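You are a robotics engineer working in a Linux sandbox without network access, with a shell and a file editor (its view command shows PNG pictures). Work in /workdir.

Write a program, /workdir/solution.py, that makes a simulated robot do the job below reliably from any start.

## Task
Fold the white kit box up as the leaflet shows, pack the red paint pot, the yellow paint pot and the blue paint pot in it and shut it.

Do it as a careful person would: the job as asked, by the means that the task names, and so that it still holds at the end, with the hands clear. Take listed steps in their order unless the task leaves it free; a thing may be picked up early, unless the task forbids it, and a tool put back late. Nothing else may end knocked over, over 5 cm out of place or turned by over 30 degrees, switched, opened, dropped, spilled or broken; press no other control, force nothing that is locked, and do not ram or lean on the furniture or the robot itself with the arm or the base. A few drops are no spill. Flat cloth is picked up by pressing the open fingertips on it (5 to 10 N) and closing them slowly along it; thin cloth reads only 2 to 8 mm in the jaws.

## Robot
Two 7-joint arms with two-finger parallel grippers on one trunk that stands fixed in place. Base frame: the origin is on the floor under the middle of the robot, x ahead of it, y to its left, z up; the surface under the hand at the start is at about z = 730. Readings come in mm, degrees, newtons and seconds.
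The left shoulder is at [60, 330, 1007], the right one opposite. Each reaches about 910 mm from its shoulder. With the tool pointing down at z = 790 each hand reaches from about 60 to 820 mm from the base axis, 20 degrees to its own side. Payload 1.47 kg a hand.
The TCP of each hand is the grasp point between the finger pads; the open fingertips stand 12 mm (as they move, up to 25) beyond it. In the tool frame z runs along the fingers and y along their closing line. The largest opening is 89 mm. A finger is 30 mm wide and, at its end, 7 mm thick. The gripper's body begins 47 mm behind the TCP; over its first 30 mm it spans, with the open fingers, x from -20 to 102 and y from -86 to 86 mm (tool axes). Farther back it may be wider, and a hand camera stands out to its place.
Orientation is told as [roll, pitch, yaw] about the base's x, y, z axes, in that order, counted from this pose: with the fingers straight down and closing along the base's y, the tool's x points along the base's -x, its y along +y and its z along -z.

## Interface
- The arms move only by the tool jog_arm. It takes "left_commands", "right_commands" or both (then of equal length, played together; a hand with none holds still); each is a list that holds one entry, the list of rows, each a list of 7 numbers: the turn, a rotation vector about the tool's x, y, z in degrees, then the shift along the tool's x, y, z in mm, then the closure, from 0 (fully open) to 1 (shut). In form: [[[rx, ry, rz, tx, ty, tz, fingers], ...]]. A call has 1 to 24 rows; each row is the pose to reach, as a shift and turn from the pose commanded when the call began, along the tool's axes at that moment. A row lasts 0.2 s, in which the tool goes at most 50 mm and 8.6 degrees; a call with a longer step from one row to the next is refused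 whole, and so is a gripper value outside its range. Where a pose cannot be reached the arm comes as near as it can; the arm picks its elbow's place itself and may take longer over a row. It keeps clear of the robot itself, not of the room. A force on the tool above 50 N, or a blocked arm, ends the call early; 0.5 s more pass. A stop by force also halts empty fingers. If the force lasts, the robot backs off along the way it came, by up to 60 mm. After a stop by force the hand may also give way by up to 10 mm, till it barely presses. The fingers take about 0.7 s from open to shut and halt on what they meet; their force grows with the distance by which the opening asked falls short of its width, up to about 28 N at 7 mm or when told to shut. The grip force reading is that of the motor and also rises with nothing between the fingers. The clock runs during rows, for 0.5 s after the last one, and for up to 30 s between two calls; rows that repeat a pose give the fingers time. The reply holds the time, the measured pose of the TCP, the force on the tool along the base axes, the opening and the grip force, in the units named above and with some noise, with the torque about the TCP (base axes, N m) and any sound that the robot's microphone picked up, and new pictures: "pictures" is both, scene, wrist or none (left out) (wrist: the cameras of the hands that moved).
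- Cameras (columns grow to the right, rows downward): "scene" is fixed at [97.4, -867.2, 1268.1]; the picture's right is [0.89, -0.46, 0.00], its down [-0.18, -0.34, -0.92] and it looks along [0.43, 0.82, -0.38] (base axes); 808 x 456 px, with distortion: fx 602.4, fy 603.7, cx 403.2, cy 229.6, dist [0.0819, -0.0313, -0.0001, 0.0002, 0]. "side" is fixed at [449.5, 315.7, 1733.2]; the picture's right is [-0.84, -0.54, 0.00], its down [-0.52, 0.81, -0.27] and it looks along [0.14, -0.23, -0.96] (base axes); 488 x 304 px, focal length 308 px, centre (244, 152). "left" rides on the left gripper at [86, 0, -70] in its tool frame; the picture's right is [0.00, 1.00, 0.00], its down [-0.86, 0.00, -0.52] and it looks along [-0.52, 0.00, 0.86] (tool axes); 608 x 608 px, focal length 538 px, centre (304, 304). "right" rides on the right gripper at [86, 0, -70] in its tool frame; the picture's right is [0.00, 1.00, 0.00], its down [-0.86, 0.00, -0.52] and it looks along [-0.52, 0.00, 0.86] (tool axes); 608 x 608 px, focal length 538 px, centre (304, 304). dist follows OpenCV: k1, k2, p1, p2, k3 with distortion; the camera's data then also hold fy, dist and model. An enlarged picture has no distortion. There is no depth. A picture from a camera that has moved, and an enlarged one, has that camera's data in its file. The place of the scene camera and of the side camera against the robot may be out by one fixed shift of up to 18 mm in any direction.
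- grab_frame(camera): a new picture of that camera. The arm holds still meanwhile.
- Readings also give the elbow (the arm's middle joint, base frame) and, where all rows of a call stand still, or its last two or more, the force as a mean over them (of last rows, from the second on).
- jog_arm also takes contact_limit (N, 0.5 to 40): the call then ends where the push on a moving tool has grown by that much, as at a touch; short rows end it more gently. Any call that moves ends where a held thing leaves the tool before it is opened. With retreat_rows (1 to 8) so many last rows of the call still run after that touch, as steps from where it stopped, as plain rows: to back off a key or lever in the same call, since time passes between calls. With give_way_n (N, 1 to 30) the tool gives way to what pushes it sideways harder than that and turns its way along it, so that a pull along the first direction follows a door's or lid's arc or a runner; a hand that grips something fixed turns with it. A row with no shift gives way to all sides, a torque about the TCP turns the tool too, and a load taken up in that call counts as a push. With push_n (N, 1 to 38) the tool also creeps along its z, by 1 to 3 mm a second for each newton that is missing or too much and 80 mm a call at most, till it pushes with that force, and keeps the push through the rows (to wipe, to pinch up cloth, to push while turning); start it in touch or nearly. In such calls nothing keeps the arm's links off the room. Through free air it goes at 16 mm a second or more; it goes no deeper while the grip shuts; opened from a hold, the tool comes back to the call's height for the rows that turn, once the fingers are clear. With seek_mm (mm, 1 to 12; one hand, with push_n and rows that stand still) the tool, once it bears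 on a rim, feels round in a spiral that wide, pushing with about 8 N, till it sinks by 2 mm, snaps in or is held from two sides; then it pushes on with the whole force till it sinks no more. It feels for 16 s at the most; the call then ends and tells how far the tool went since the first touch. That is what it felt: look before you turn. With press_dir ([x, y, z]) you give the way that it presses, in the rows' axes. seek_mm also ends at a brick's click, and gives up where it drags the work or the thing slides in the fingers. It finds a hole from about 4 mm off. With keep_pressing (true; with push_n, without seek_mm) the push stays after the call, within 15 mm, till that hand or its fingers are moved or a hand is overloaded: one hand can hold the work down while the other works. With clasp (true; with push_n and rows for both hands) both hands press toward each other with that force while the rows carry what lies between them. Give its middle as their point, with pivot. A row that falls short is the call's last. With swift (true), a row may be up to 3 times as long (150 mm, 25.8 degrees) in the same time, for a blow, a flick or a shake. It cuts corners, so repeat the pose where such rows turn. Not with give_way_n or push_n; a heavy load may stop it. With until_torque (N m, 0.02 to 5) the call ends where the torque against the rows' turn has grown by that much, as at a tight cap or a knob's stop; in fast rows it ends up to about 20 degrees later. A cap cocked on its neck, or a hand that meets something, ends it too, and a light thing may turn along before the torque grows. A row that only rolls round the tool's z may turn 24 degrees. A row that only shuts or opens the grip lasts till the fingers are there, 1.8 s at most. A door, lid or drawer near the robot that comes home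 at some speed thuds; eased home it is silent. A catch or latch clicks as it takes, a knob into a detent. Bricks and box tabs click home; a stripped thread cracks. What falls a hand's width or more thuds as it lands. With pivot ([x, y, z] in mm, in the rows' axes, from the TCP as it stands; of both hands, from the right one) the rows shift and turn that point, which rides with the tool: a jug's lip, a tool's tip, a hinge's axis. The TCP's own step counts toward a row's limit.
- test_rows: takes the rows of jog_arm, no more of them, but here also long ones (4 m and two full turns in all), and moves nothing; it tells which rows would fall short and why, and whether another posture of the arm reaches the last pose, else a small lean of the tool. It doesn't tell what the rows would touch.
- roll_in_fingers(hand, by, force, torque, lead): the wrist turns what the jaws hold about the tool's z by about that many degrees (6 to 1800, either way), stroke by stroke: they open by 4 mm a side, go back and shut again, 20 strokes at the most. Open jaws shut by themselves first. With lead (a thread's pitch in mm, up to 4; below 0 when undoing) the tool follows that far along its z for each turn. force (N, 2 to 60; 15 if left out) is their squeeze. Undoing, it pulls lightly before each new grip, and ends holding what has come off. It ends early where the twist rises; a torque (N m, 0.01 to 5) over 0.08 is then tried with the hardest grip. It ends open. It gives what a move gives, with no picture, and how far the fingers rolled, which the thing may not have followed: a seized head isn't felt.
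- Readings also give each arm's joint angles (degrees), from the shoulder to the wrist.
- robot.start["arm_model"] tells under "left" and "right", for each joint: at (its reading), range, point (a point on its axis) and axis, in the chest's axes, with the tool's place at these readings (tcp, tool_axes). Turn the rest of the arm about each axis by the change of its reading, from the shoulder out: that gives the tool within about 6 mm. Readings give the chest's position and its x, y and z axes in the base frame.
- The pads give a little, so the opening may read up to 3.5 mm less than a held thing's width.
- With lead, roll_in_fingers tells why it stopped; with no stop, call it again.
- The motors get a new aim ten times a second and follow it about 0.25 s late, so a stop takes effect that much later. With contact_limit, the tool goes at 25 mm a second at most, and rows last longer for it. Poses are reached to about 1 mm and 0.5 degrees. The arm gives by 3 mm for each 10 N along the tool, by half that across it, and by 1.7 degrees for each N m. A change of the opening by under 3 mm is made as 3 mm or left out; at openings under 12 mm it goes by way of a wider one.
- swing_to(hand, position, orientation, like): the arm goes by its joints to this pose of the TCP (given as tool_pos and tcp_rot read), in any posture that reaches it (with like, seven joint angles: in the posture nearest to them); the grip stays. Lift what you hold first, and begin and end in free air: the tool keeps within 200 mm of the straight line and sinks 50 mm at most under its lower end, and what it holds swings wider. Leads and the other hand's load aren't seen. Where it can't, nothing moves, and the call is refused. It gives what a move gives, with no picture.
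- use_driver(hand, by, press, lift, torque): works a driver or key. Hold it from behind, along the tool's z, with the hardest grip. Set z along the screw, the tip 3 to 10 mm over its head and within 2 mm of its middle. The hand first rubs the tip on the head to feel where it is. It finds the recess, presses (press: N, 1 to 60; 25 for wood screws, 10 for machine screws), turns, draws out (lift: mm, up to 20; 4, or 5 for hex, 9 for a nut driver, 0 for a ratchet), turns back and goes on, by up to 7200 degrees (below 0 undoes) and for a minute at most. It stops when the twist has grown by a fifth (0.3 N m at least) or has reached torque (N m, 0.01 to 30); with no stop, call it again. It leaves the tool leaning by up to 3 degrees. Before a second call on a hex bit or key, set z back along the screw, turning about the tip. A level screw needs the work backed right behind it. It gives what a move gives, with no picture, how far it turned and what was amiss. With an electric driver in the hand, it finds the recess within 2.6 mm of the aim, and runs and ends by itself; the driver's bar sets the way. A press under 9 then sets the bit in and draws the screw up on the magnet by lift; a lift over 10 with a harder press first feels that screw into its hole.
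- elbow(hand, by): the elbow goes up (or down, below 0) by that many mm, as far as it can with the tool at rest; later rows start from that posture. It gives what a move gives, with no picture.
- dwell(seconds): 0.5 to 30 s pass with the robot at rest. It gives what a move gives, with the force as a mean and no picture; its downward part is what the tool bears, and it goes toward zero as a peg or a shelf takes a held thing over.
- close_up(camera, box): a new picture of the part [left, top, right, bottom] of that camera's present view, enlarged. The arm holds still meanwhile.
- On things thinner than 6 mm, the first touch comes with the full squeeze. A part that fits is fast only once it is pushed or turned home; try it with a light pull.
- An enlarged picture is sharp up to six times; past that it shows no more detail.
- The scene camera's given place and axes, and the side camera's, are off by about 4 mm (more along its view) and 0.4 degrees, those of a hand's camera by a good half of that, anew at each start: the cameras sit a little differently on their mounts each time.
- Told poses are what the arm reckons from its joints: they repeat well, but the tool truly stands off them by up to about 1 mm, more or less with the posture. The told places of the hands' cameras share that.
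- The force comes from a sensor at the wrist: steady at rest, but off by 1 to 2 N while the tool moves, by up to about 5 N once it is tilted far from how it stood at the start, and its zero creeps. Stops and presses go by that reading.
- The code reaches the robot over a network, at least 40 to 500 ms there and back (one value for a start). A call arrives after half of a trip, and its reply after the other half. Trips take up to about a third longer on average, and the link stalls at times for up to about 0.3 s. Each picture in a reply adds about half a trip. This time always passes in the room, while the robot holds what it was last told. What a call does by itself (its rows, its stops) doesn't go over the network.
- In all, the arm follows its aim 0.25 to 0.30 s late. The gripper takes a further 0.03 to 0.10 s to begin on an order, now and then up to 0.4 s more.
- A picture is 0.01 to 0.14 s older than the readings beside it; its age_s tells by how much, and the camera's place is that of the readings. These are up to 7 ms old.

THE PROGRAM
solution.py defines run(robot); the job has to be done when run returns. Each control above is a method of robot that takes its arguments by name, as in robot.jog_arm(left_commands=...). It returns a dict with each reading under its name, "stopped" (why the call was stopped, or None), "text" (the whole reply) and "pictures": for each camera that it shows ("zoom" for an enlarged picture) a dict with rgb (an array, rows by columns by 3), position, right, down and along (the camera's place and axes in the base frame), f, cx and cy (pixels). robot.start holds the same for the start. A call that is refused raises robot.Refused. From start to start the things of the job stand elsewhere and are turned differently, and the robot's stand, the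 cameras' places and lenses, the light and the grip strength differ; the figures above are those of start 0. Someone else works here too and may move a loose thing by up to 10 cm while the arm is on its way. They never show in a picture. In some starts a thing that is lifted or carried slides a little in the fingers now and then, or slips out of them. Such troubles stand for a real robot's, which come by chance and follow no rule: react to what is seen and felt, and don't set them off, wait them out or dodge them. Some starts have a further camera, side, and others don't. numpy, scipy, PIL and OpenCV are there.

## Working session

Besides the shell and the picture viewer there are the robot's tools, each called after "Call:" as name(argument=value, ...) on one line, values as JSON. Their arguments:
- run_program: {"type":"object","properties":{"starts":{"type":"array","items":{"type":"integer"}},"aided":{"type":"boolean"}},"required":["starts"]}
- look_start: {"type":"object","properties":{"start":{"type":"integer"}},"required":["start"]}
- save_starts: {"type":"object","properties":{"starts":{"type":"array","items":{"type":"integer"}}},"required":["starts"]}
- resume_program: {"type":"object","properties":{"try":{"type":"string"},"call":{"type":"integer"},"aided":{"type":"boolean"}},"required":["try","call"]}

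Start 0 reads:
time: 0.0
left_tool_pos: [469.7, 253.6, 967.2]
left_tcp_rot: [0.0, 0.0, 0.0]
left_wrist_force: [0.0, 0.0, 0.0]
left_moment: [0.0, 0.0, 0.0]
left_width: 88.7
left_finger_force: 0.1
left_joint angles: [87.0, -29.6, -66.8, 126.0, -29.1, 69.3, -145.7]
left_elbow: [101.2, 459.1, 1272.1]
right_tool_pos: [443.7, -130.0, 1057.8]
right_tcp_rot: [0.1, 0.0, -0.1]
right_wrist_force: [0.0, 0.0, 0.0]
right_moment: [0.0, 0.0, 0.0]
right_width: 88.7
right_finger_force: 0.0
right_joint angles: [56.0, -10.2, -26.0, 111.8, -4.5, 77.4, -148.5]
right_elbow: [75.8, -348.0, 1304.2]
chest position: [0.1, 0.0, 1007.0]
chest axes: [[1.0, 0.0, 0.0], [0.0, 1.0, 0.0], [0.0, 0.0, 1.0]]
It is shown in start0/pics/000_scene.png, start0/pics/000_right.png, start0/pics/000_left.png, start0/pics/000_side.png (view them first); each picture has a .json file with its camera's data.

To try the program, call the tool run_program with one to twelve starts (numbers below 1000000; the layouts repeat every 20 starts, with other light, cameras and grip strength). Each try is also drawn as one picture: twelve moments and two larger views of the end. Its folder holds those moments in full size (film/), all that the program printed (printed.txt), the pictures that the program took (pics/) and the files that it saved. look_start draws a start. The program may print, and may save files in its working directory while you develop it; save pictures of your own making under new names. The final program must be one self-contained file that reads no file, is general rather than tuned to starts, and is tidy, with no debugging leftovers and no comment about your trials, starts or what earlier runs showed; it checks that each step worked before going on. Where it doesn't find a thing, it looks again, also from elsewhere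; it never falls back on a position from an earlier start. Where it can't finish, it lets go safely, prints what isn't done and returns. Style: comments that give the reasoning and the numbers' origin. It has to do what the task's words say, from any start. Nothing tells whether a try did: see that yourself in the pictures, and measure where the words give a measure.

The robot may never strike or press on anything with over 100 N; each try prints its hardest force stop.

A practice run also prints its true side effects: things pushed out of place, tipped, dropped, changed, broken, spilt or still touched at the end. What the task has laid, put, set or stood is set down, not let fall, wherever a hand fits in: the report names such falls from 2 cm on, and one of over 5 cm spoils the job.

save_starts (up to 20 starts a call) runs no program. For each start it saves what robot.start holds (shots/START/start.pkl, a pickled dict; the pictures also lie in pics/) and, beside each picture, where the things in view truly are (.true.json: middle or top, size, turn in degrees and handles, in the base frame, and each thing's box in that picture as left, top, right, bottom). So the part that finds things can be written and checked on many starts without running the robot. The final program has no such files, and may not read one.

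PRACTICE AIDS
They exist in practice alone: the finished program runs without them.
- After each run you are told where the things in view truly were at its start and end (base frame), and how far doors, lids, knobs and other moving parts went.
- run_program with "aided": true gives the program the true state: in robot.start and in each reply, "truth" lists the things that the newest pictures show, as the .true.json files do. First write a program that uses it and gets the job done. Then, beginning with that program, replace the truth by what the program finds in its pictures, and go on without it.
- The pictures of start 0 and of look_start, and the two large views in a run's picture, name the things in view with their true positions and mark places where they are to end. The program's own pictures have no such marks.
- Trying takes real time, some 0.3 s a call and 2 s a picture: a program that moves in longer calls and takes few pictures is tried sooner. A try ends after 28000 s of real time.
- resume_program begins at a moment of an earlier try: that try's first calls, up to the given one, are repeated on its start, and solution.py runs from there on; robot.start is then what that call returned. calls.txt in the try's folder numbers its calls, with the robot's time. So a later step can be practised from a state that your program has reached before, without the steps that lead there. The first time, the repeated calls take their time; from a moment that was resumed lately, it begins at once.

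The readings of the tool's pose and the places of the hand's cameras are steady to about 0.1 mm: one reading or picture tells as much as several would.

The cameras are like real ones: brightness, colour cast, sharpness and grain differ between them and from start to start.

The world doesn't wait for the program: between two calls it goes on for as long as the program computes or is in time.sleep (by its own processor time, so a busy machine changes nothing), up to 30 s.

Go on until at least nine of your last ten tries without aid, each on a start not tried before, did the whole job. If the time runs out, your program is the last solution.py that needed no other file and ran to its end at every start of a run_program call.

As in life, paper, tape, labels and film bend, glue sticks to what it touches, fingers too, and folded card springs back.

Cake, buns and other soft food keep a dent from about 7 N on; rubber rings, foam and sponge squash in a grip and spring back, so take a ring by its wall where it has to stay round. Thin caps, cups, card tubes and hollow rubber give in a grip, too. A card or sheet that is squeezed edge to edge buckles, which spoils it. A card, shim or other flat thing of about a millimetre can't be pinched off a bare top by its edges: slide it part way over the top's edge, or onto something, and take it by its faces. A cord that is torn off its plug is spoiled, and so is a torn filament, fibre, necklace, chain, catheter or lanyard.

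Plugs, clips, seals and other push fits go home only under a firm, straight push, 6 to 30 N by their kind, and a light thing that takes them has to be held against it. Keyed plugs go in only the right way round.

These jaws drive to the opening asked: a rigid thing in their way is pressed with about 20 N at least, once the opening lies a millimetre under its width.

```bash
cd /workdir; ls -laR . | head -100; nproc; free -g; python3 -c "import numpy, scipy, cv2, PIL; print(numpy.__version__, scipy.__version__, cv2.__version__, PIL.__version__)"; pip list 2>/dev/null
```

```text
.:
total 16
drwxr-xr-x  4 agent agent 4096 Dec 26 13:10 .
drwxr-xr-x 22 root  root  4096 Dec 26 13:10 ..
drwxr-xr-x  2 agent agent 4096 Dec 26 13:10 pics
drwxr-xr-x  3 agent agent 4096 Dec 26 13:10 start0

./pics:
total 8
drwxr-xr-x 2 agent agent 4096 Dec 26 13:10 .
drwxr-xr-x 4 agent agent 4096 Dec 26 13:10 ..

./start0:
total 12
drwxr-xr-x 3 agent agent 4096 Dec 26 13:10 .
drwxr-xr-x 4 agent agent 4096 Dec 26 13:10 ..
drwxr-xr-x 2 agent agent 4096 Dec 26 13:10 pics

./start0/pics:
total 1768
drwxr-xr-x 2 agent agent   4096 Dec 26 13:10 .
drwxr-xr-x 3 agent agent   4096 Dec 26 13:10 ..
-rw-r--r-- 1 agent agent    193 Jan  1  1970 000_left.json
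-rw-r--r-- 1 agent agent 461516 Jan  1  1970 000_left.png
-rw-r--r-- 1 agent agent    193 Jan  1  1970 000_right.json
-rw-r--r-- 1 agent agent 530022 Jan  1  1970 000_right.png
-rw-r--r-- 1 agent agent    275 Jan  1  1970 000_scene.json
-rw-r--r-- 1 agent agent 517701 Jan  1  1970 000_scene.png
-rw-r--r-- 1 agent agent    197 Jan  1  1970 000_side.json
-rw-r--r-- 1 agent agent 270305 Jan  1  1970 000_side.png
2
               total        used        free      shared  buff/cache   available
Mem:               3           0           3           0           0           3
Swap:              0           0           0
2.3.5 1.16.1 4.12.0 12.3.0
```

View /workdir/start0/pics/000_scene.png

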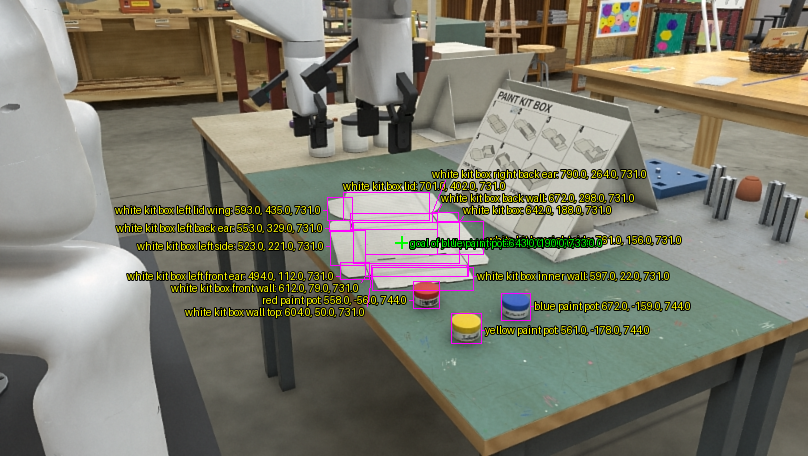

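View /workdir/start0/pics/000_right.png

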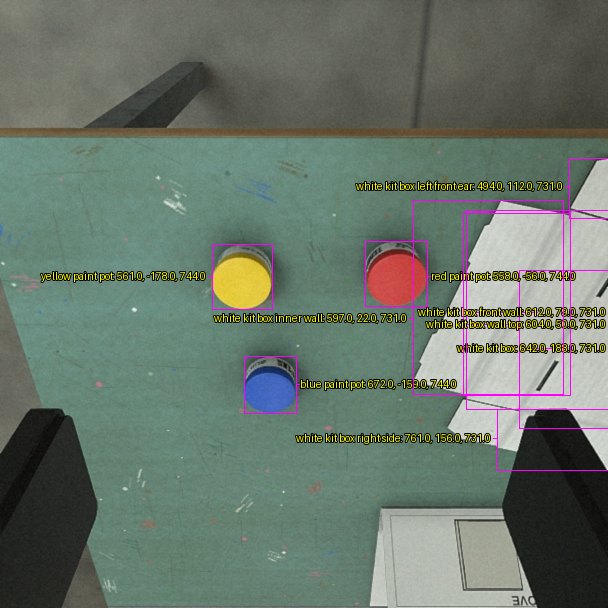

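View /workdir/start0/pics/000_left.png

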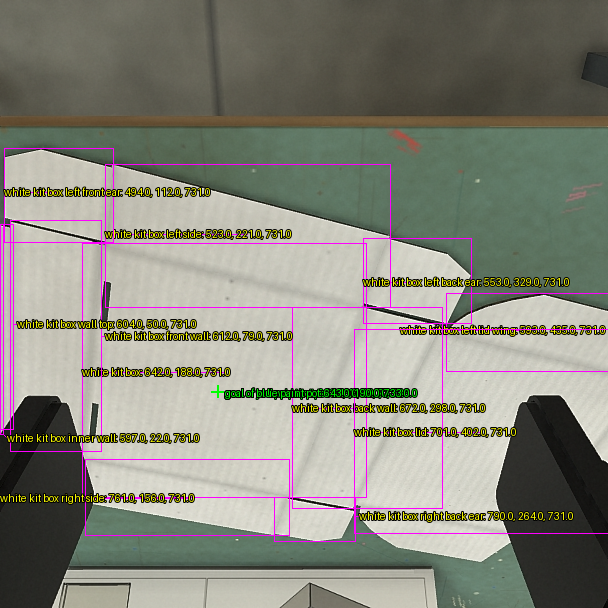

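View /workdir/start0/pics/000_side.png

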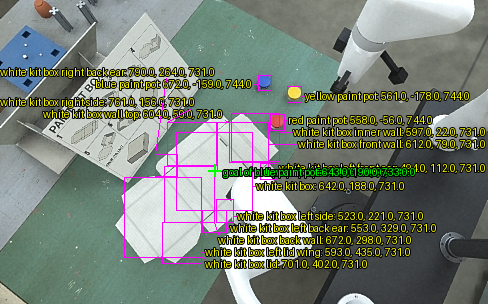

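Call:
save_starts(starts=[0,1,2,3,4,5,6,7,8,9,10,11,12,13,14,15,16,17,18,19])

```text
shots/0: start.pkl, pics/000_scene.true.json, pics/000_right.true.json, pics/000_left.true.json, pics/000_side.true.json
shots/1: start.pkl, pics/000_scene.true.json, pics/000_right.true.json, pics/000_left.true.json, pics/000_side.true.json
shots/2: start.pkl, pics/000_scene.true.json, pics/000_right.true.json, pics/000_left.true.json, pics/000_side.true.json
shots/3: start.pkl, pics/000_scene.true.json, pics/000_right.true.json, pics/000_left.true.json, pics/000_side.true.json
shots/4: start.pkl, pics/000_scene.true.json, pics/000_right.true.json, pics/000_left.true.json, pics/000_side.true.json
shots/5: start.pkl, pics/000_scene.true.json, pics/000_right.true.json, pics/000_left.true.json, pics/000_side.true.json
shots/6: start.pkl, pics/000_scene.true.json, pics/000_right.true.json, pics/000_left.true.json, pics/000_side.true.json
shots/7: start.pkl, pics/000_scene.true.json, pics/000_right.true.json, pics/000_left.true.json, pics/000_side.true.json
shots/8: start.pkl, pics/000_scene.true.json, pics/000_right.true.json, pics/000_left.true.json, pics/000_side.true.json
shots/9: start.pkl, pics/000_scene.true.json, pics/000_right.true.json, pics/000_left.true.json, pics/000_side.true.json
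shots/10: start.pkl, pics/000_scene.true.json, pics/000_right.true.json, pics/000_left.true.json, pics/000_side.true.json
shots/11: start.pkl, pics/000_scene.true.json, pics/000_right.true.json, pics/000_left.true.json, pics/000_side.true.json
shots/12: start.pkl, pics/000_scene.true.json, pics/000_right.true.json, pics/000_left.true.json, pics/000_side.true.json
shots/13: start.pkl, pics/000_scene.true.json, pics/000_right.true.json, pics/000_left.true.json, pics/000_side.true.json
shots/14: start.pkl, pics/000_scene.true.json, pics/000_right.true.json, pics/000_left.true.json, pics/000_side.true.json
shots/15: start.pkl, pics/000_scene.true.json, pics/000_right.true.json, pics/000_left.true.json, pics/000_side.true.json
shots/16: start.pkl, pics/000_scene.true.json, pics/000_right.true.json, pics/000_left.true.json, pics/000_side.true.json
shots/17: start.pkl, pics/000_scene.true.json, pics/000_right.true.json, pics/000_left.true.json, pics/000_side.true.json
shots/18: start.pkl, pics/000_scene.true.json, pics/000_right.true.json, pics/000_left.true.json, pics/000_side.true.json
shots/19: start.pkl, pics/000_scene.true.json, pics/000_right.true.json, pics/000_left.true.json, pics/000_side.true.json
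```

```bash
cd /workdir; cat start0/pics/*.json; ls -R shots | head -40
```

```text
{"position": [384.2, 253.7, 1038.3], "right": [0.0002, 1.0, 0.0005], "down": [0.8557, -0.0004, 0.5175], "along": [0.5175, 0.0003, -0.8557], "f": 537.7, "cx": 304.0, "cy": 304.0, "age_s": 0.045}{"position": [358.2, -130.5, 1128.5], "right": [0.001, 1.0, 0.0017], "down": [0.8557, -0.0016, 0.5174], "along": [0.5174, 0.0009, -0.8557], "f": 537.7, "cx": 304.0, "cy": 304.0, "age_s": 0.029}{"position": [97.4, -867.2, 1268.1], "right": [0.8861, -0.4634, 0.0], "down": [-0.1784, -0.3411, -0.9229], "along": [0.4277, 0.8178, -0.3849], "f": 602.4, "cx": 403.2, "cy": 229.6, "fy": 603.7, "dist": [0.0819, -0.0313, -0.0001, 0.0002, 0], "model": "radial", "age_s": 0.097}{"position": [449.5, 315.7, 1733.2], "right": [-0.8427, -0.5385, 0.0], "down": [-0.5186, 0.8116, -0.2691], "along": [0.1449, -0.2267, -0.9631], "f": 308.5, "cx": 244.0, "cy": 152.0, "age_s": 0.066}shots:
0
1
10
11
12
13
14
15
16
17
18
19
2
3
4
5
6
7
8
9

shots/0:
pics
start.pkl

shots/0/pics:
000_left.json
000_left.png
000_left.true.json
000_right.json
000_right.png
000_right.true.json
000_scene.json
000_scene.png
000_scene.true.json
000_side.json
000_side.png
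000_side.true.json
```

```bash
cd /workdir; cat shots/0/pics/000_scene.true.json; echo; python3 -c "
import pickle,pprint
s=pickle.load(open('shots/0/start.pkl','rb'))
for k,v in s.items():
    if k=='pictures':
        for c,p in v.items(): print(c,{a:(b if a!='rgb' else b.shape) for a,b in p.items()})
    else: print(k, ':', v)
"
```

```text
{"time_s": 0.0, "things": [{"name": "white kit box", "centre": [642.0, 188.0, 731.0], "size": [193.0, 173.0, 3.0], "yaw": -15.0, "tilt": 0, "foot_top_z": [730.0, 733.0], "box": [353, 222, 459, 263]}, {"name": "red paint pot", "centre": [558.0, -56.0, 744.0], "size": [46.0, 46.0, 29.0], "yaw": -14.0, "tilt": 0, "foot_top_z": [730.0, 759.0], "box": [413, 281, 439, 308]}, {"name": "white kit box inside", "top": [643.0, 190.0, 733.0], "size": [166.0, 136.0], "yaw": -15.0}, {"name": "yellow paint pot", "centre": [561.0, -178.0, 744.0], "size": [46.0, 46.0, 29.0], "yaw": 109.0, "tilt": 0, "foot_top_z": [730.0, 759.0], "box": [451, 313, 481, 343]}, {"name": "blue paint pot", "centre": [672.0, -159.0, 744.0], "size": [46.0, 46.0, 29.0], "yaw": -153.0, "tilt": 0, "foot_top_z": [730.0, 759.0], "box": [501, 293, 530, 320]}, {"name": "white kit box left side", "centre": [523.0, 221.0, 731.0], "moves": "turns", "axis": [0.26, 0.96, 0.0], "pivot": [549.0, 214.0, 731.0], "now": 0.0, "shut_open": [90.0, 0.0], "box": [330, 230, 365, 265]}, {"name": "white kit box left back ear", "centre": [553.0, 329.0, 731.0], "handles": [[569.0, 348.0, 731.0]], "moves": "turns", "axis": [0.96, -0.26, 0.0], "pivot": [545.0, 301.0, 731.0], "now": 0.0, "shut_open": [90.0, 0.0], "box": [329, 220, 352, 231]}, {"name": "white kit box left front ear", "centre": [494.0, 112.0, 731.0], "handles": [[498.0, 88.0, 731.0]], "moves": "turns", "axis": [-0.96, 0.26, 0.0], "pivot":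 [501.0, 141.0, 731.0], "now": -0.0, "shut_open": [90.0, 0.0], "box": [340, 262, 369, 279]}, {"name": "white kit box back wall", "centre": [672.0, 298.0, 731.0], "moves": "turns", "axis": [0.96, -0.26, 0.0], "pivot": [665.0, 272.0, 731.0], "now": -0.0, "shut_open": [90.0, 0.0], "box": [350, 213, 437, 229]}, {"name": "white kit box left lid wing", "centre": [593.0, 435.0, 731.0], "handles": [[580.0, 451.0, 731.0]], "moves": "turns", "axis": [0.26, 0.96, 0.0], "pivot": [612.0, 426.0, 731.0], "now": 0.0, "shut_open": [90.0, 0.0], "box": [327, 197, 352, 220]}, {"name": "white kit box front wall", "centre": [612.0, 79.0, 731.0], "moves": "turns", "axis": [-0.96, 0.26, 0.0], "pivot": [619.0, 105.0, 731.0], "now": -0.0, "shut_open": [90.0, 0.0], "box": [365, 254, 468, 276]}, {"name": "white kit box wall top", "centre": [604.0, 50.0, 731.0], "moves": "turns", "axis": [-0.96, 0.26, 0.0], "pivot": [605.0, 54.0, 731.0], "now": -0.0, "shut_open": [90.0, 0.0], "box": [371, 265, 467, 276]}, {"name": "white kit box inner wall", "centre": [597.0, 22.0, 731.0], "handles": [[592.0, 4.0, 731.0]], "moves": "turns", "axis": [-0.96, 0.26, 0.0], "pivot": [603.0, 47.0, 731.0], "now": -0.0, "shut_open": [90.0, 0.0], "box": [372, 267, 473, 290]}, {"name": "white kit box lid", "centre": [701.0, 402.0, 731.0], "moves": "turns", "axis": [0.96, -0.26, 0.0], "pivot": [679.0, 323.0, 731.0], "now": 0.0, "shut_open": [90.0, 0.0], "box": [343, 192, 429, 220]}, {"name": "white kit box right side", "centre": [761.0, 156.0, 731.0], "moves": "turns", "axis": [-0.26, -0.96, 0.0], "pivot": [735.0, 163.0, 731.0], "now": 0.0, "shut_open": [90.0, 0.0], "box": [437, 221, 483, 254]}, {"name": "white kit box right back ear", "centre": [790.0, 264.0, 731.0], "handles": [[792.0, 287.0, 731.0]], "moves": "turns", "axis":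 [0.96, -0.26, 0.0], "pivot": [783.0, 236.0, 731.0], "now": 0.0, "shut_open": [90.0, 0.0], "box": [432, 212, 458, 222]}]}
stopped : None
text : time: 0.0
left_tool_pos: [469.7, 253.6, 967.2]
left_tcp_rot: [0.0, 0.0, 0.0]
left_wrist_force: [0.0, 0.0, 0.0]
left_moment: [0.0, 0.0, 0.0]
left_width: 88.7
left_finger_force: 0.1
left_joint angles: [87.0, -29.6, -66.8, 126.0, -29.1, 69.3, -145.7]
left_elbow: [101.2, 459.1, 1272.1]
right_tool_pos: [443.7, -130.0, 1057.8]
right_tcp_rot: [0.1, 0.0, -0.1]
right_wrist_force: [0.0, 0.0, 0.0]
right_moment: [0.0, 0.0, 0.0]
right_width: 88.7
right_finger_force: 0.0
right_joint angles: [56.0, -10.2, -26.0, 111.8, -4.5, 77.4, -148.5]
right_elbow: [75.8, -348.0, 1304.2]
chest position: [0.1, 0.0, 1007.0]
chest axes: [[1.0, 0.0, 0.0], [0.0, 1.0, 0.0], [0.0, 0.0, 1.0]]
time : 0.0
left_tool_pos : [469.7, 253.6, 967.2]
left_tcp_rot : [0.0, 0.0, 0.0]
left_wrist_force : [0.0, 0.0, 0.0]
left_moment : [0.0, 0.0, 0.0]
left_width : 88.7
left_finger_force : 0.1
left_joint angles : [87.0, -29.6, -66.8, 126.0, -29.1, 69.3, -145.7]
left_elbow : [101.2, 459.1, 1272.1]
right_tool_pos : [443.7, -130.0, 1057.8]
right_tcp_rot : [0.1, 0.0, -0.1]
right_wrist_force : [0.0, 0.0, 0.0]
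right_moment : [0.0, 0.0, 0.0]
right_width : 88.7
right_finger_force : 0.0
right_joint angles : [56.0, -10.2, -26.0, 111.8, -4.5, 77.4, -148.5]
right_elbow : [75.8, -348.0, 1304.2]
chest position : [0.1, 0.0, 1007.0]
chest axes : [[1.0, 0.0, 0.0], [0.0, 1.0, 0.0], [0.0, 0.0, 1.0]]
scene {'position': array([  97.4, -867.2, 1268.1]), 'right': array([ 0.8861, -0.4634,  0.    ]), 'down': array([-0.1784, -0.3411, -0.9229]), 'along': array([ 0.4277,  0.8178, -0.3849]), 'f': 602.4, 'cx': 403.2, 'cy': 229.6, 'fy': 603.7, 'dist': array([ 0.0819, -0.0313, -0.0001,  0.0002,  0.    ]), 'model': 'radial', 'age_s': 0.097, 'rgb': (456, 808, 3)}
right {'position': array([ 358.2, -130.5, 1128.5]), 'right': array([0.001 , 1.    , 0.0017]), 'down': array([ 0.8557, -0.0016,  0.5174]), 'along': array([ 0.5174,  0.0009, -0.8557]), 'f': 537.7, 'cx': 304.0, 'cy': 304.0, 'age_s': 0.029, 'rgb': (608, 608, 3)}
left {'position': array([ 384.2,  253.7, 1038.3]), 'right': array([2.e-04, 1.e+00, 5.e-04]), 'down': array([ 8.557e-01, -4.000e-04,  5.175e-01]), 'along': array([ 5.175e-01,  3.000e-04, -8.557e-01]), 'f': 537.7, 'cx': 304.0, 'cy': 304.0, 'age_s': 0.045, 'rgb': (608, 608, 3)}
side {'position': array([ 449.5,  315.7, 1733.2]), 'right': array([-0.8427, -0.5385,  0.    ]), 'down': array([-0.5186,  0.8116, -0.2691]), 'along': array([ 0.1449, -0.2267, -0.9631]), 'f': 308.5, 'cx': 244.0, 'cy': 152.0, 'age_s': 0.066, 'rgb': (304, 488, 3)}
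arm_model : {'left': {'at': [86.95, -29.62, -66.81, 126.04, -29.08, 69.28, -145.7], 'range': [[-175.0, 175.0], [-116.0, 118.0], [-175.0, 175.0], [-3.0, 181.0], [-175.0, 175.0], [-95.0, 178.0], [-175.0, 175.0]], 'point': [[60.0, 330.0, 0.0], [60.0, 330.0, 0.0], [52.3, 474.6, 254.7], [101.4, 459.2, 264.9], [407.0, 296.2, 207.0], [407.0, 296.2, 207.0], [469.8, 253.4, 110.0]], 'axis': [[0.0, 0.0, -1.0], [0.9986, 0.0532, 0.0], [0.0263, -0.4936, -0.8693], [0.3507, 0.8189, -0.4544], [-0.7724, 0.5273, 0.3541], [0.5638, 0.8259, 0.0002], [0.0002, -0.0004, 1.0]], 'slides': [False, False, False, False, False, False, False], 'tcp': [469.8, 253.5, -39.8], 'tool_axes': [[-1.0, 0.0004, 0.0002], [0.0004, 1.0, 0.0004], [-0.0002, 0.0004, -1.0]]}, 'right': {'at': [56.01, -10.24, -25.97, 111.83, -4.48, 77.4, -148.55], 'range': [[-175.0, 175.0], [-116.0, 118.0], [-175.0, 175.0], [-3.0, 181.0], [-175.0, 175.0], [-95.0, 178.0], [-175.0, 175.0]], 'point': [[60.0, -330.0, 0.0], [60.0, -330.0, 0.0], [30.9, -373.2, 288.3], [75.9, -347.5, 296.7], [378.8, -169.8, 297.6], [378.8, -169.8, 297.6], [443.7, -130.1, 200.6]], 'axis': [[0.0, 0.0, 1.0], [-0.8292, 0.559, 0.0], [-0.0993, -0.1474, 0.9841], [-0.5046, 0.8598, 0.0778], [0.833, 0.5086, -0.2177], [-0.5208, 0.8537, 0.0015], [-0.0003, 0.0016, -1.0]], 'slides': [False, False, False, False, False, False, False], 'tcp': [443.6, -129.9, 50.8], 'tool_axes': [[-1.0, 0.0012, 0.0003], [0.0012, 1.0, 0.0016], [-0.0003, 0.0016, -1.0]]}}
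```

```bash
cd /workdir; mkdir -p dev; python3 -c "
from PIL import Image
for n,cam in (('scene','scene'),('side','side')):
  for part in range(2):
    ims=[Image.open(f'shots/{i}/pics/000_{cam}.png') for i in range(part*10,part*10+10)]
    w,h=640,380
    M=Image.new('RGB',(w*3,h*4))
    for i,im in enumerate(ims): M.paste(im.resize((w,h)),((i%3)*w,(i//3)*h))
    M.save(f'dev/m_{n}{part}.png')
"
```

```text
(no output)
```

View /workdir/dev/m_scene0.png

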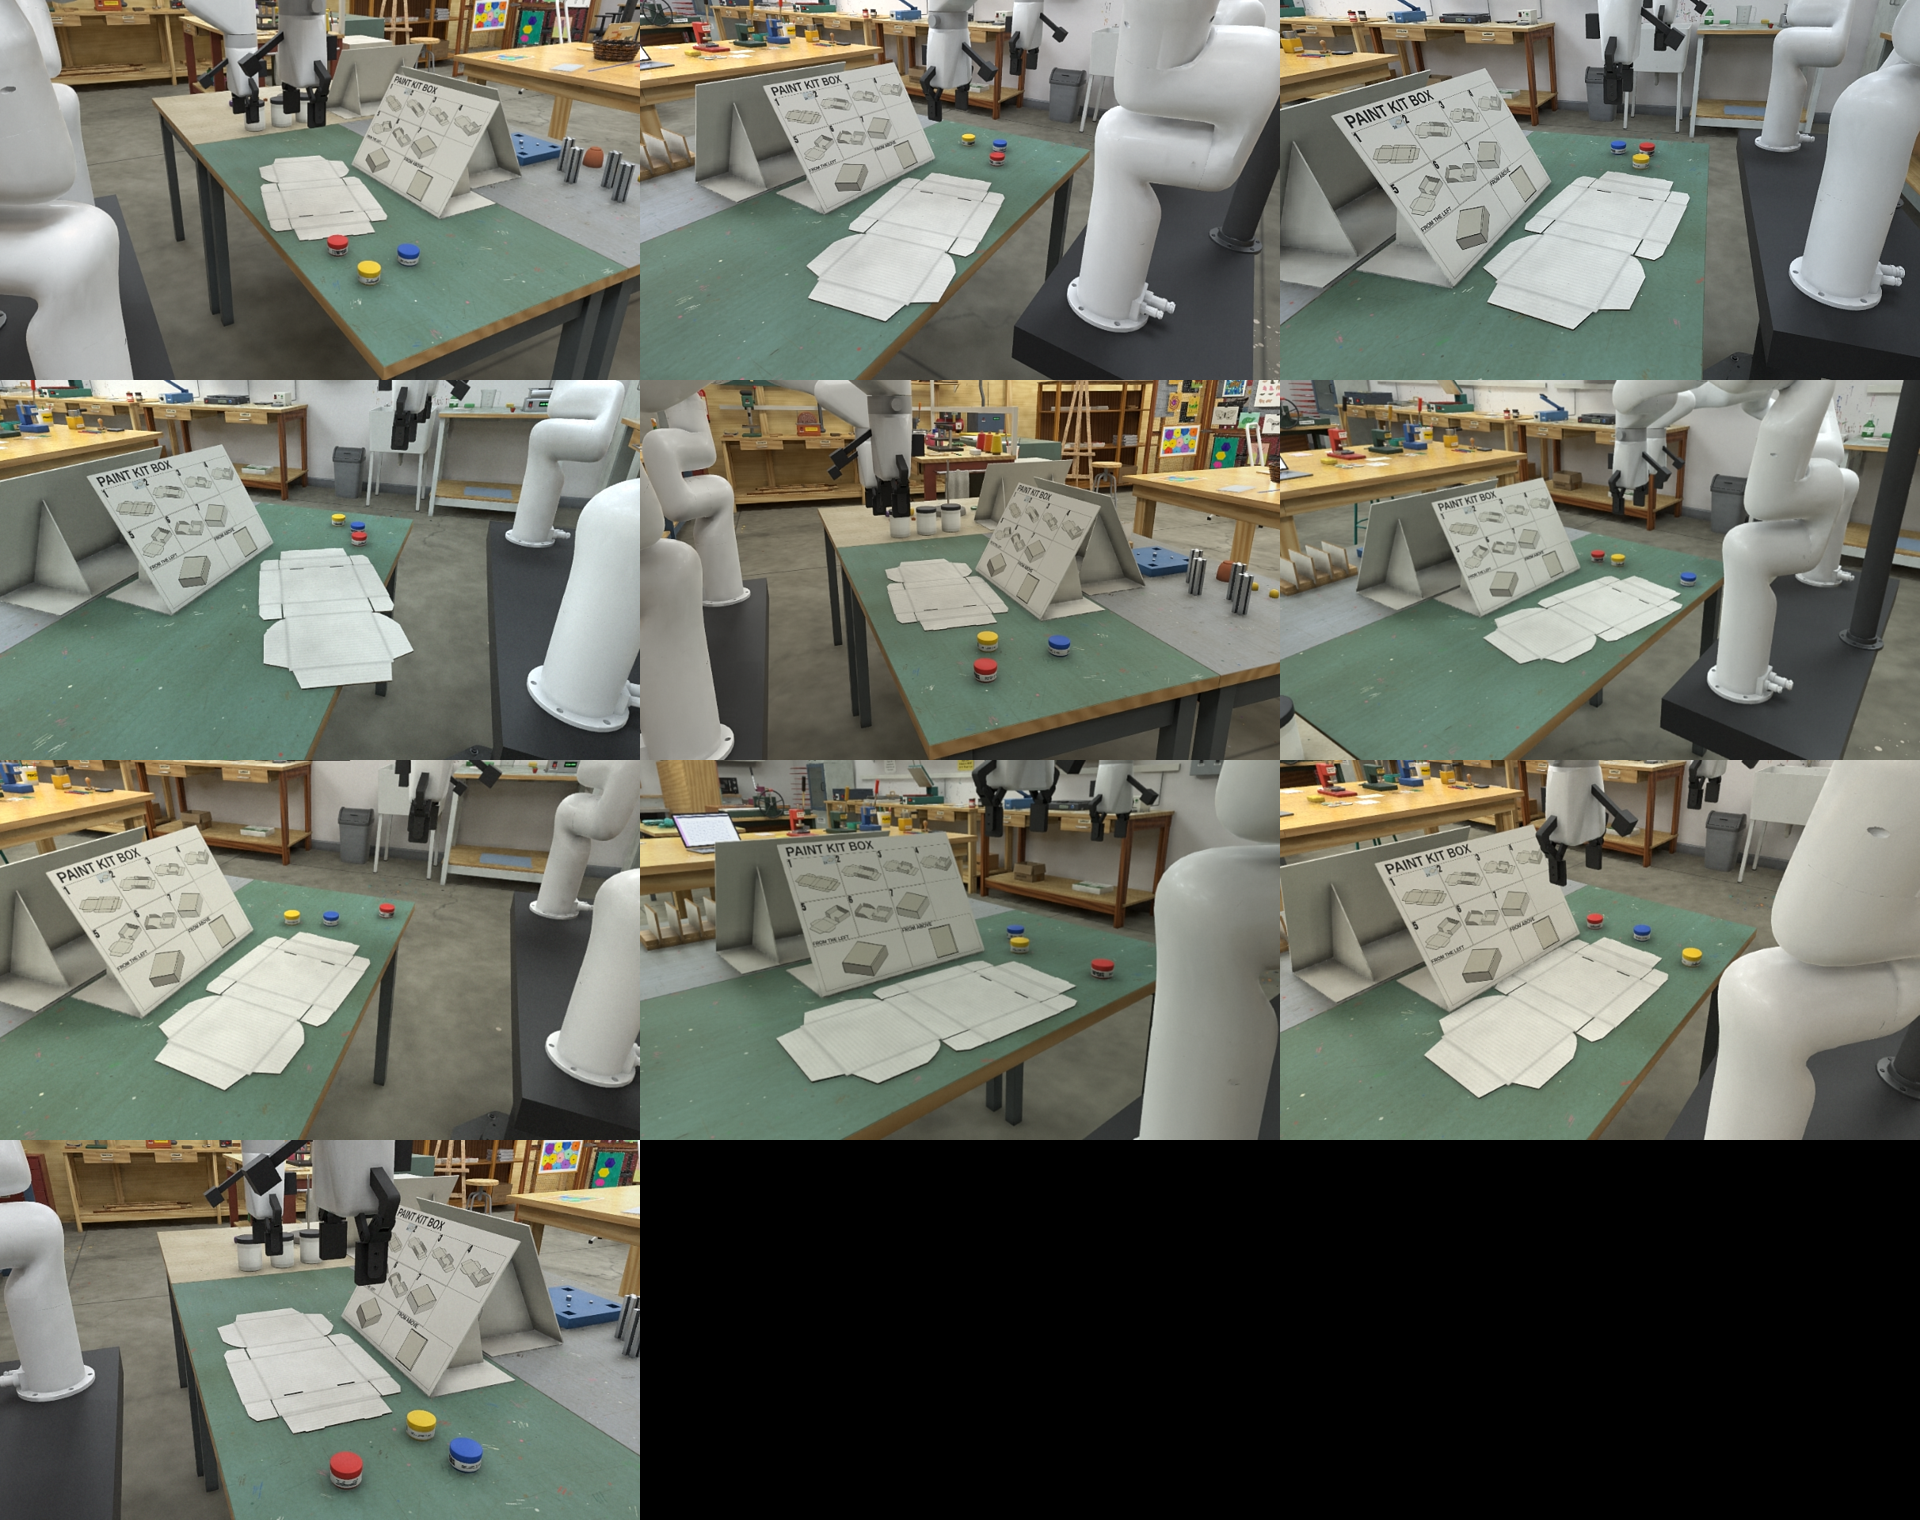

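View /workdir/dev/m_side0.png

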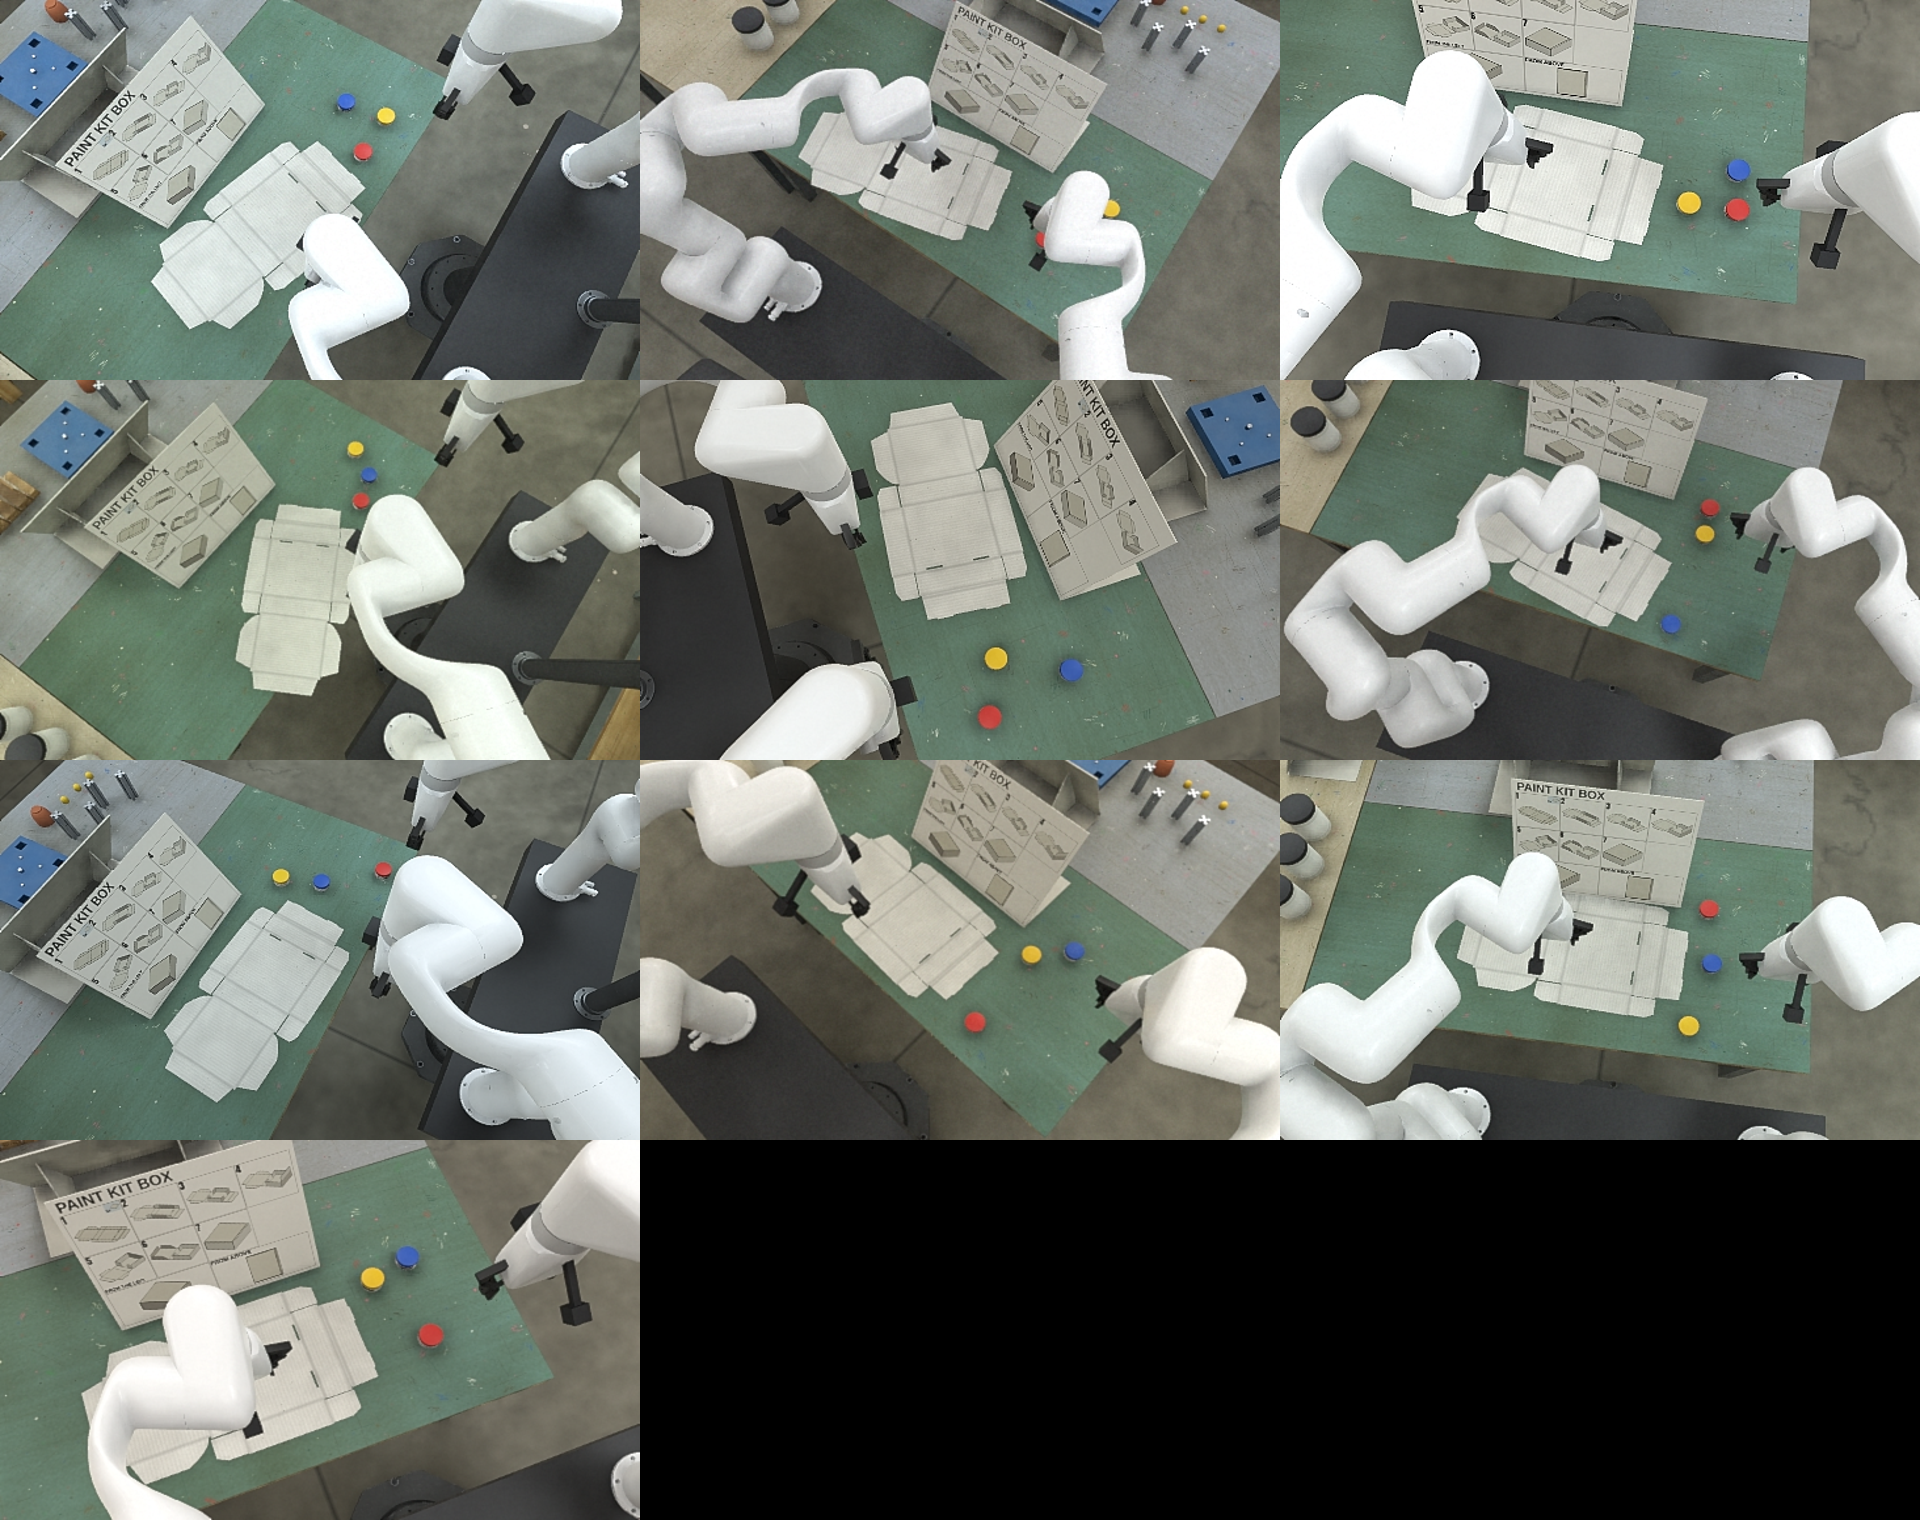

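```bash
cd /workdir; python3 -c "
import json,glob,pickle
for i in range(20):
    T={}
    for f in glob.glob(f'shots/{i}/pics/*.true.json'):
        for t in json.load(open(f))['things']: T[t['name']]=t
    s=pickle.load(open(f'shots/{i}/start.pkl','rb'))
    b=T['white kit box']
    print(i,b['centre'],b['size'],b['yaw'],T['white kit box inside']['size'],[ (n[:3],T[n]['centre'][:2],T[n]['size']) for n in T if 'pot' in n], list(s['pictures']), s['left_tool_pos'], s['right_tool_pos'], s['chest position'])
    if i==0: print(list(T))
print(list(T))
"
```

```text
0 [642.0, 188.0, 731.0] [193.0, 173.0, 3.0] -15.0 [166.0, 136.0] [('red', [558.0, -56.0], [46.0, 46.0, 29.0]), ('yel', [561.0, -178.0], [46.0, 46.0, 29.0]), ('blu', [672.0, -159.0], [46.0, 46.0, 29.0])] ['scene', 'right', 'left', 'side'] [469.7, 253.6, 967.2] [443.7, -130.0, 1057.8] [0.1, 0.0, 1007.0]
['white kit box', 'red paint pot', 'white kit box inside', 'yellow paint pot', 'blue paint pot', 'white kit box left side', 'white kit box left back ear', 'white kit box left front ear', 'white kit box back wall', 'white kit box left lid wing', 'white kit box front wall', 'white kit box wall top', 'white kit box inner wall', 'white kit box lid', 'white kit box right side', 'white kit box right back ear']
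1 [494.0, 240.0, 731.0] [193.0, 173.0, 3.0] 13.0 [166.0, 136.0] [('red', [506.0, -104.0], [46.0, 46.0, 29.0]), ('yel', [670.0, -197.0], [46.0, 46.0, 29.0]), ('blu', [554.0, -210.0], [46.0, 46.0, 29.0])] ['scene', 'right', 'left', 'side'] [451.7, 228.3, 972.4] [446.9, -119.8, 1006.0] [-0.1, -0.2, 1007.1]
2 [459.0, 167.0, 731.0] [193.0, 173.0, 3.0] -9.0 [166.0, 136.0] [('red', [435.0, -197.0], [46.0, 46.0, 29.0]), ('yel', [438.0, -99.0], [46.0, 46.0, 29.0]), ('blu', [522.0, -193.0], [46.0, 46.0, 29.0])] ['scene', 'right', 'left', 'side'] [432.7, 234.0, 999.9] [409.0, -216.7, 1025.8] [0.0, -0.1, 1007.0]
3 [551.0, 110.0, 731.0] [193.0, 173.0, 3.0] 28.0 [166.0, 136.0] [('red', [528.0, -161.0], [46.0, 46.0, 29.0]), ('yel', [638.0, -298.0], [46.0, 46.0, 29.0]), ('blu', [556.0, -246.0], [46.0, 46.0, 29.0])] ['scene', 'right', 'left', 'side'] [382.4, 84.7, 1055.0] [391.0, -247.3, 1066.3] [-0.0, -0.0, 1007.0]
4 [626.0, 142.0, 731.0] [193.0, 173.0, 3.0] -6.0 [166.0, 136.0] [('red', [568.0, -282.0], [46.0, 46.0, 29.0]), ('yel', [621.0, -173.0], [46.0, 46.0, 29.0]), ('blu', [758.0, -245.0], [46.0, 46.0, 29.0])] ['scene', 'right', 'left', 'side'] [444.3, 129.3, 991.9] [419.9, -194.5, 1052.8] [0.0, 0.1, 1007.0]
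5 [480.0, 170.0, 731.0] [193.0, 173.0, 3.0] -11.0 [166.0, 136.0] [('red', [705.0, -89.0], [46.0, 46.0, 29.0]), ('yel', [628.0, -98.0], [46.0, 46.0, 29.0]), ('blu', [369.0, -87.0], [46.0, 46.0, 29.0])] ['scene', 'right', 'left', 'side'] [435.5, 156.5, 999.1] [572.0, -201.0, 966.9] [-0.1, 0.0, 1006.9]
6 [645.0, 262.0, 731.0] [193.0, 173.0, 3.0] -5.0 [166.0, 136.0] [('red', [518.0, -146.0], [46.0, 46.0, 29.0]), ('yel', [766.0, 5.0], [46.0, 46.0, 29.0]), ('blu', [657.0, -31.0], [46.0, 46.0, 29.0])] ['scene', 'right', 'left', 'side'] [381.3, 262.0, 1071.4] [449.1, -110.2, 1004.3] [0.1, 0.0, 1006.9]
7 [541.0, 184.0, 731.0] [193.0, 173.0, 3.0] -3.0 [166.0, 136.0] [('red', [442.0, -100.0], [46.0, 46.0, 29.0]), ('yel', [665.0, -84.0], [46.0, 46.0, 29.0]), ('blu', [746.0, -156.0], [46.0, 46.0, 29.0])] ['scene', 'right', 'left', 'side'] [413.5, 208.7, 1047.1] [589.1, -310.7, 986.7] [-0.1, 0.1, 1007.0]
8 [495.0, 72.0, 731.0] [193.0, 173.0, 3.0] -3.0 [166.0, 136.0] [('red', [639.0, -172.0], [46.0, 46.0, 29.0]), ('yel', [330.0, -146.0], [46.0, 46.0, 29.0]), ('blu', [493.0, -189.0], [46.0, 46.0, 29.0])] ['scene', 'right', 'left', 'side'] [430.0, 170.7, 1019.8] [388.0, -251.0, 1071.8] [-0.0, -0.1, 1007.0]
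9 [519.0, 236.0, 731.0] [193.0, 173.0, 3.0] 0.0 [166.0, 136.0] [('red', [467.0, -87.0], [46.0, 46.0, 29.0]), ('yel', [624.0, -29.0], [46.0, 46.0, 29.0]), ('blu', [646.0, -115.0], [46.0, 46.0, 29.0])] ['scene', 'right', 'left', 'side'] [456.1, 277.2, 978.3] [439.4, -144.8, 1051.7] [-0.0, 0.0, 1007.2]
10 [460.0, 92.0, 731.0] [193.0, 173.0, 3.0] 27.0 [166.0, 136.0] [('red', [492.0, -261.0], [46.0, 46.0, 29.0]), ('yel', [347.0, -288.0], [46.0, 46.0, 29.0]), ('blu', [625.0, -153.0], [46.0, 46.0, 29.0])] ['scene', 'right', 'left', 'side'] [447.6, 118.4, 1038.6] [465.7, -386.2, 1037.3] [0.1, 0.1, 1007.0]
11 [514.0, 169.0, 731.0] [193.0, 173.0, 3.0] 4.0 [166.0, 136.0] [('red', [410.0, -97.0], [46.0, 46.0, 29.0]), ('yel', [524.0, -170.0], [46.0, 46.0, 29.0]), ('blu', [613.0, -211.0], [46.0, 46.0, 29.0])] ['scene', 'right', 'left', 'side'] [432.8, 163.6, 1064.8] [426.7, -178.5, 1020.1] [0.1, 0.0, 1007.1]
12 [476.0, 37.0, 731.0] [193.0, 173.0, 3.0] -14.0 [166.0, 136.0] [('red', [358.0, -190.0], [46.0, 46.0, 29.0]), ('yel', [483.0, -311.0], [46.0, 46.0, 29.0]), ('blu', [553.0, -226.0], [46.0, 46.0, 29.0])] ['scene', 'right', 'left', 'side'] [462.1, 28.1, 977.0] [432.5, -290.7, 1012.5] [0.1, -0.1, 1007.0]
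13 [438.0, 122.0, 731.0] [193.0, 173.0, 3.0] -11.0 [166.0, 136.0] [('red', [655.0, -100.0], [46.0, 46.0, 29.0]), ('yel', [509.0, -224.0], [46.0, 46.0, 29.0]), ('blu', [657.0, -233.0], [46.0, 46.0, 29.0])] ['scene', 'right', 'left', 'side'] [437.2, 152.0, 1047.6] [392.4, -245.5, 1072.4] [0.2, -0.1, 1007.0]
14 [524.0, 119.0, 731.0] [193.0, 173.0, 3.0] -23.0 [166.0, 136.0] [('red', [532.0, -328.0], [46.0, 46.0, 29.0]), ('yel', [434.0, -267.0], [46.0, 46.0, 29.0]), ('blu', [610.0, -185.0], [46.0, 46.0, 29.0])] ['scene', 'right', 'left', 'side'] [454.2, 89.1, 1026.5] [524.8, -254.7, 988.8] [0.0, 0.1, 1007.0]
15 [594.0, 122.0, 731.0] [193.0, 173.0, 3.0] 5.0 [166.0, 136.0] [('red', [793.0, -90.0], [46.0, 46.0, 29.0]), ('yel', [568.0, -201.0], [46.0, 46.0, 29.0]), ('blu', [661.0, -135.0], [46.0, 46.0, 29.0])] ['scene', 'right', 'left', 'side'] [480.4, 252.8, 993.3] [446.0, -220.5, 1054.5] [0.0, -0.1, 1007.2]
16 [511.0, 281.0, 731.0] [193.0, 173.0, 3.0] 168.0 [166.0, 136.0] [('red', [507.0, -151.0], [46.0, 46.0, 29.0]), ('yel', [613.0, -135.0], [46.0, 46.0, 29.0]), ('blu', [705.0, -179.0], [46.0, 46.0, 29.0])] ['scene', 'right', 'left', 'side'] [394.7, 241.6, 1061.4] [430.0, -172.0, 1049.5] [-0.0, -0.1, 1007.1]
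17 [600.0, 121.0, 731.0] [193.0, 173.0, 3.0] 22.0 [166.0, 136.0] [('red', [633.0, -173.0], [46.0, 46.0, 29.0]), ('yel', [536.0, -196.0], [46.0, 46.0, 29.0]), ('blu', [714.0, -263.0], [46.0, 46.0, 29.0])] ['scene', 'right', 'left', 'side'] [423.9, 185.3, 1062.6] [391.8, -246.4, 1071.5] [-0.0, 0.1, 1007.1]
18 [546.0, 56.0, 731.0] [193.0, 173.0, 3.0] -10.0 [166.0, 136.0] [('red', [594.0, -247.0], [46.0, 46.0, 29.0]), ('yel', [733.0, -272.0], [46.0, 46.0, 29.0]), ('blu', [443.0, -221.0], [46.0, 46.0, 29.0])] ['scene', 'right', 'left', 'side'] [456.3, 78.1, 967.2] [538.4, -298.6, 991.3] [0.2, 0.0, 1007.0]
19 [550.0, 205.0, 731.0] [193.0, 173.0, 3.0] -8.0 [166.0, 136.0] [('red', [594.0, -119.0], [46.0, 46.0, 29.0]), ('yel', [692.0, -222.0], [46.0, 46.0, 29.0]), ('blu', [710.0, -22.0], [46.0, 46.0, 29.0])] ['scene', 'right', 'left', 'side'] [414.1, 206.5, 1028.0] [447.7, -116.2, 1013.9] [0.0, 0.1, 1007.0]
['white kit box', 'red paint pot', 'white kit box inside', 'yellow paint pot', 'blue paint pot', 'white kit box left side', 'white kit box left front ear', 'white kit box left back ear', 'white kit box inner wall', 'white kit box front wall', 'white kit box wall top', 'white kit box back wall', 'white kit box left lid wing', 'white kit box right side', 'white kit box right front ear', 'white kit box lid']
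```

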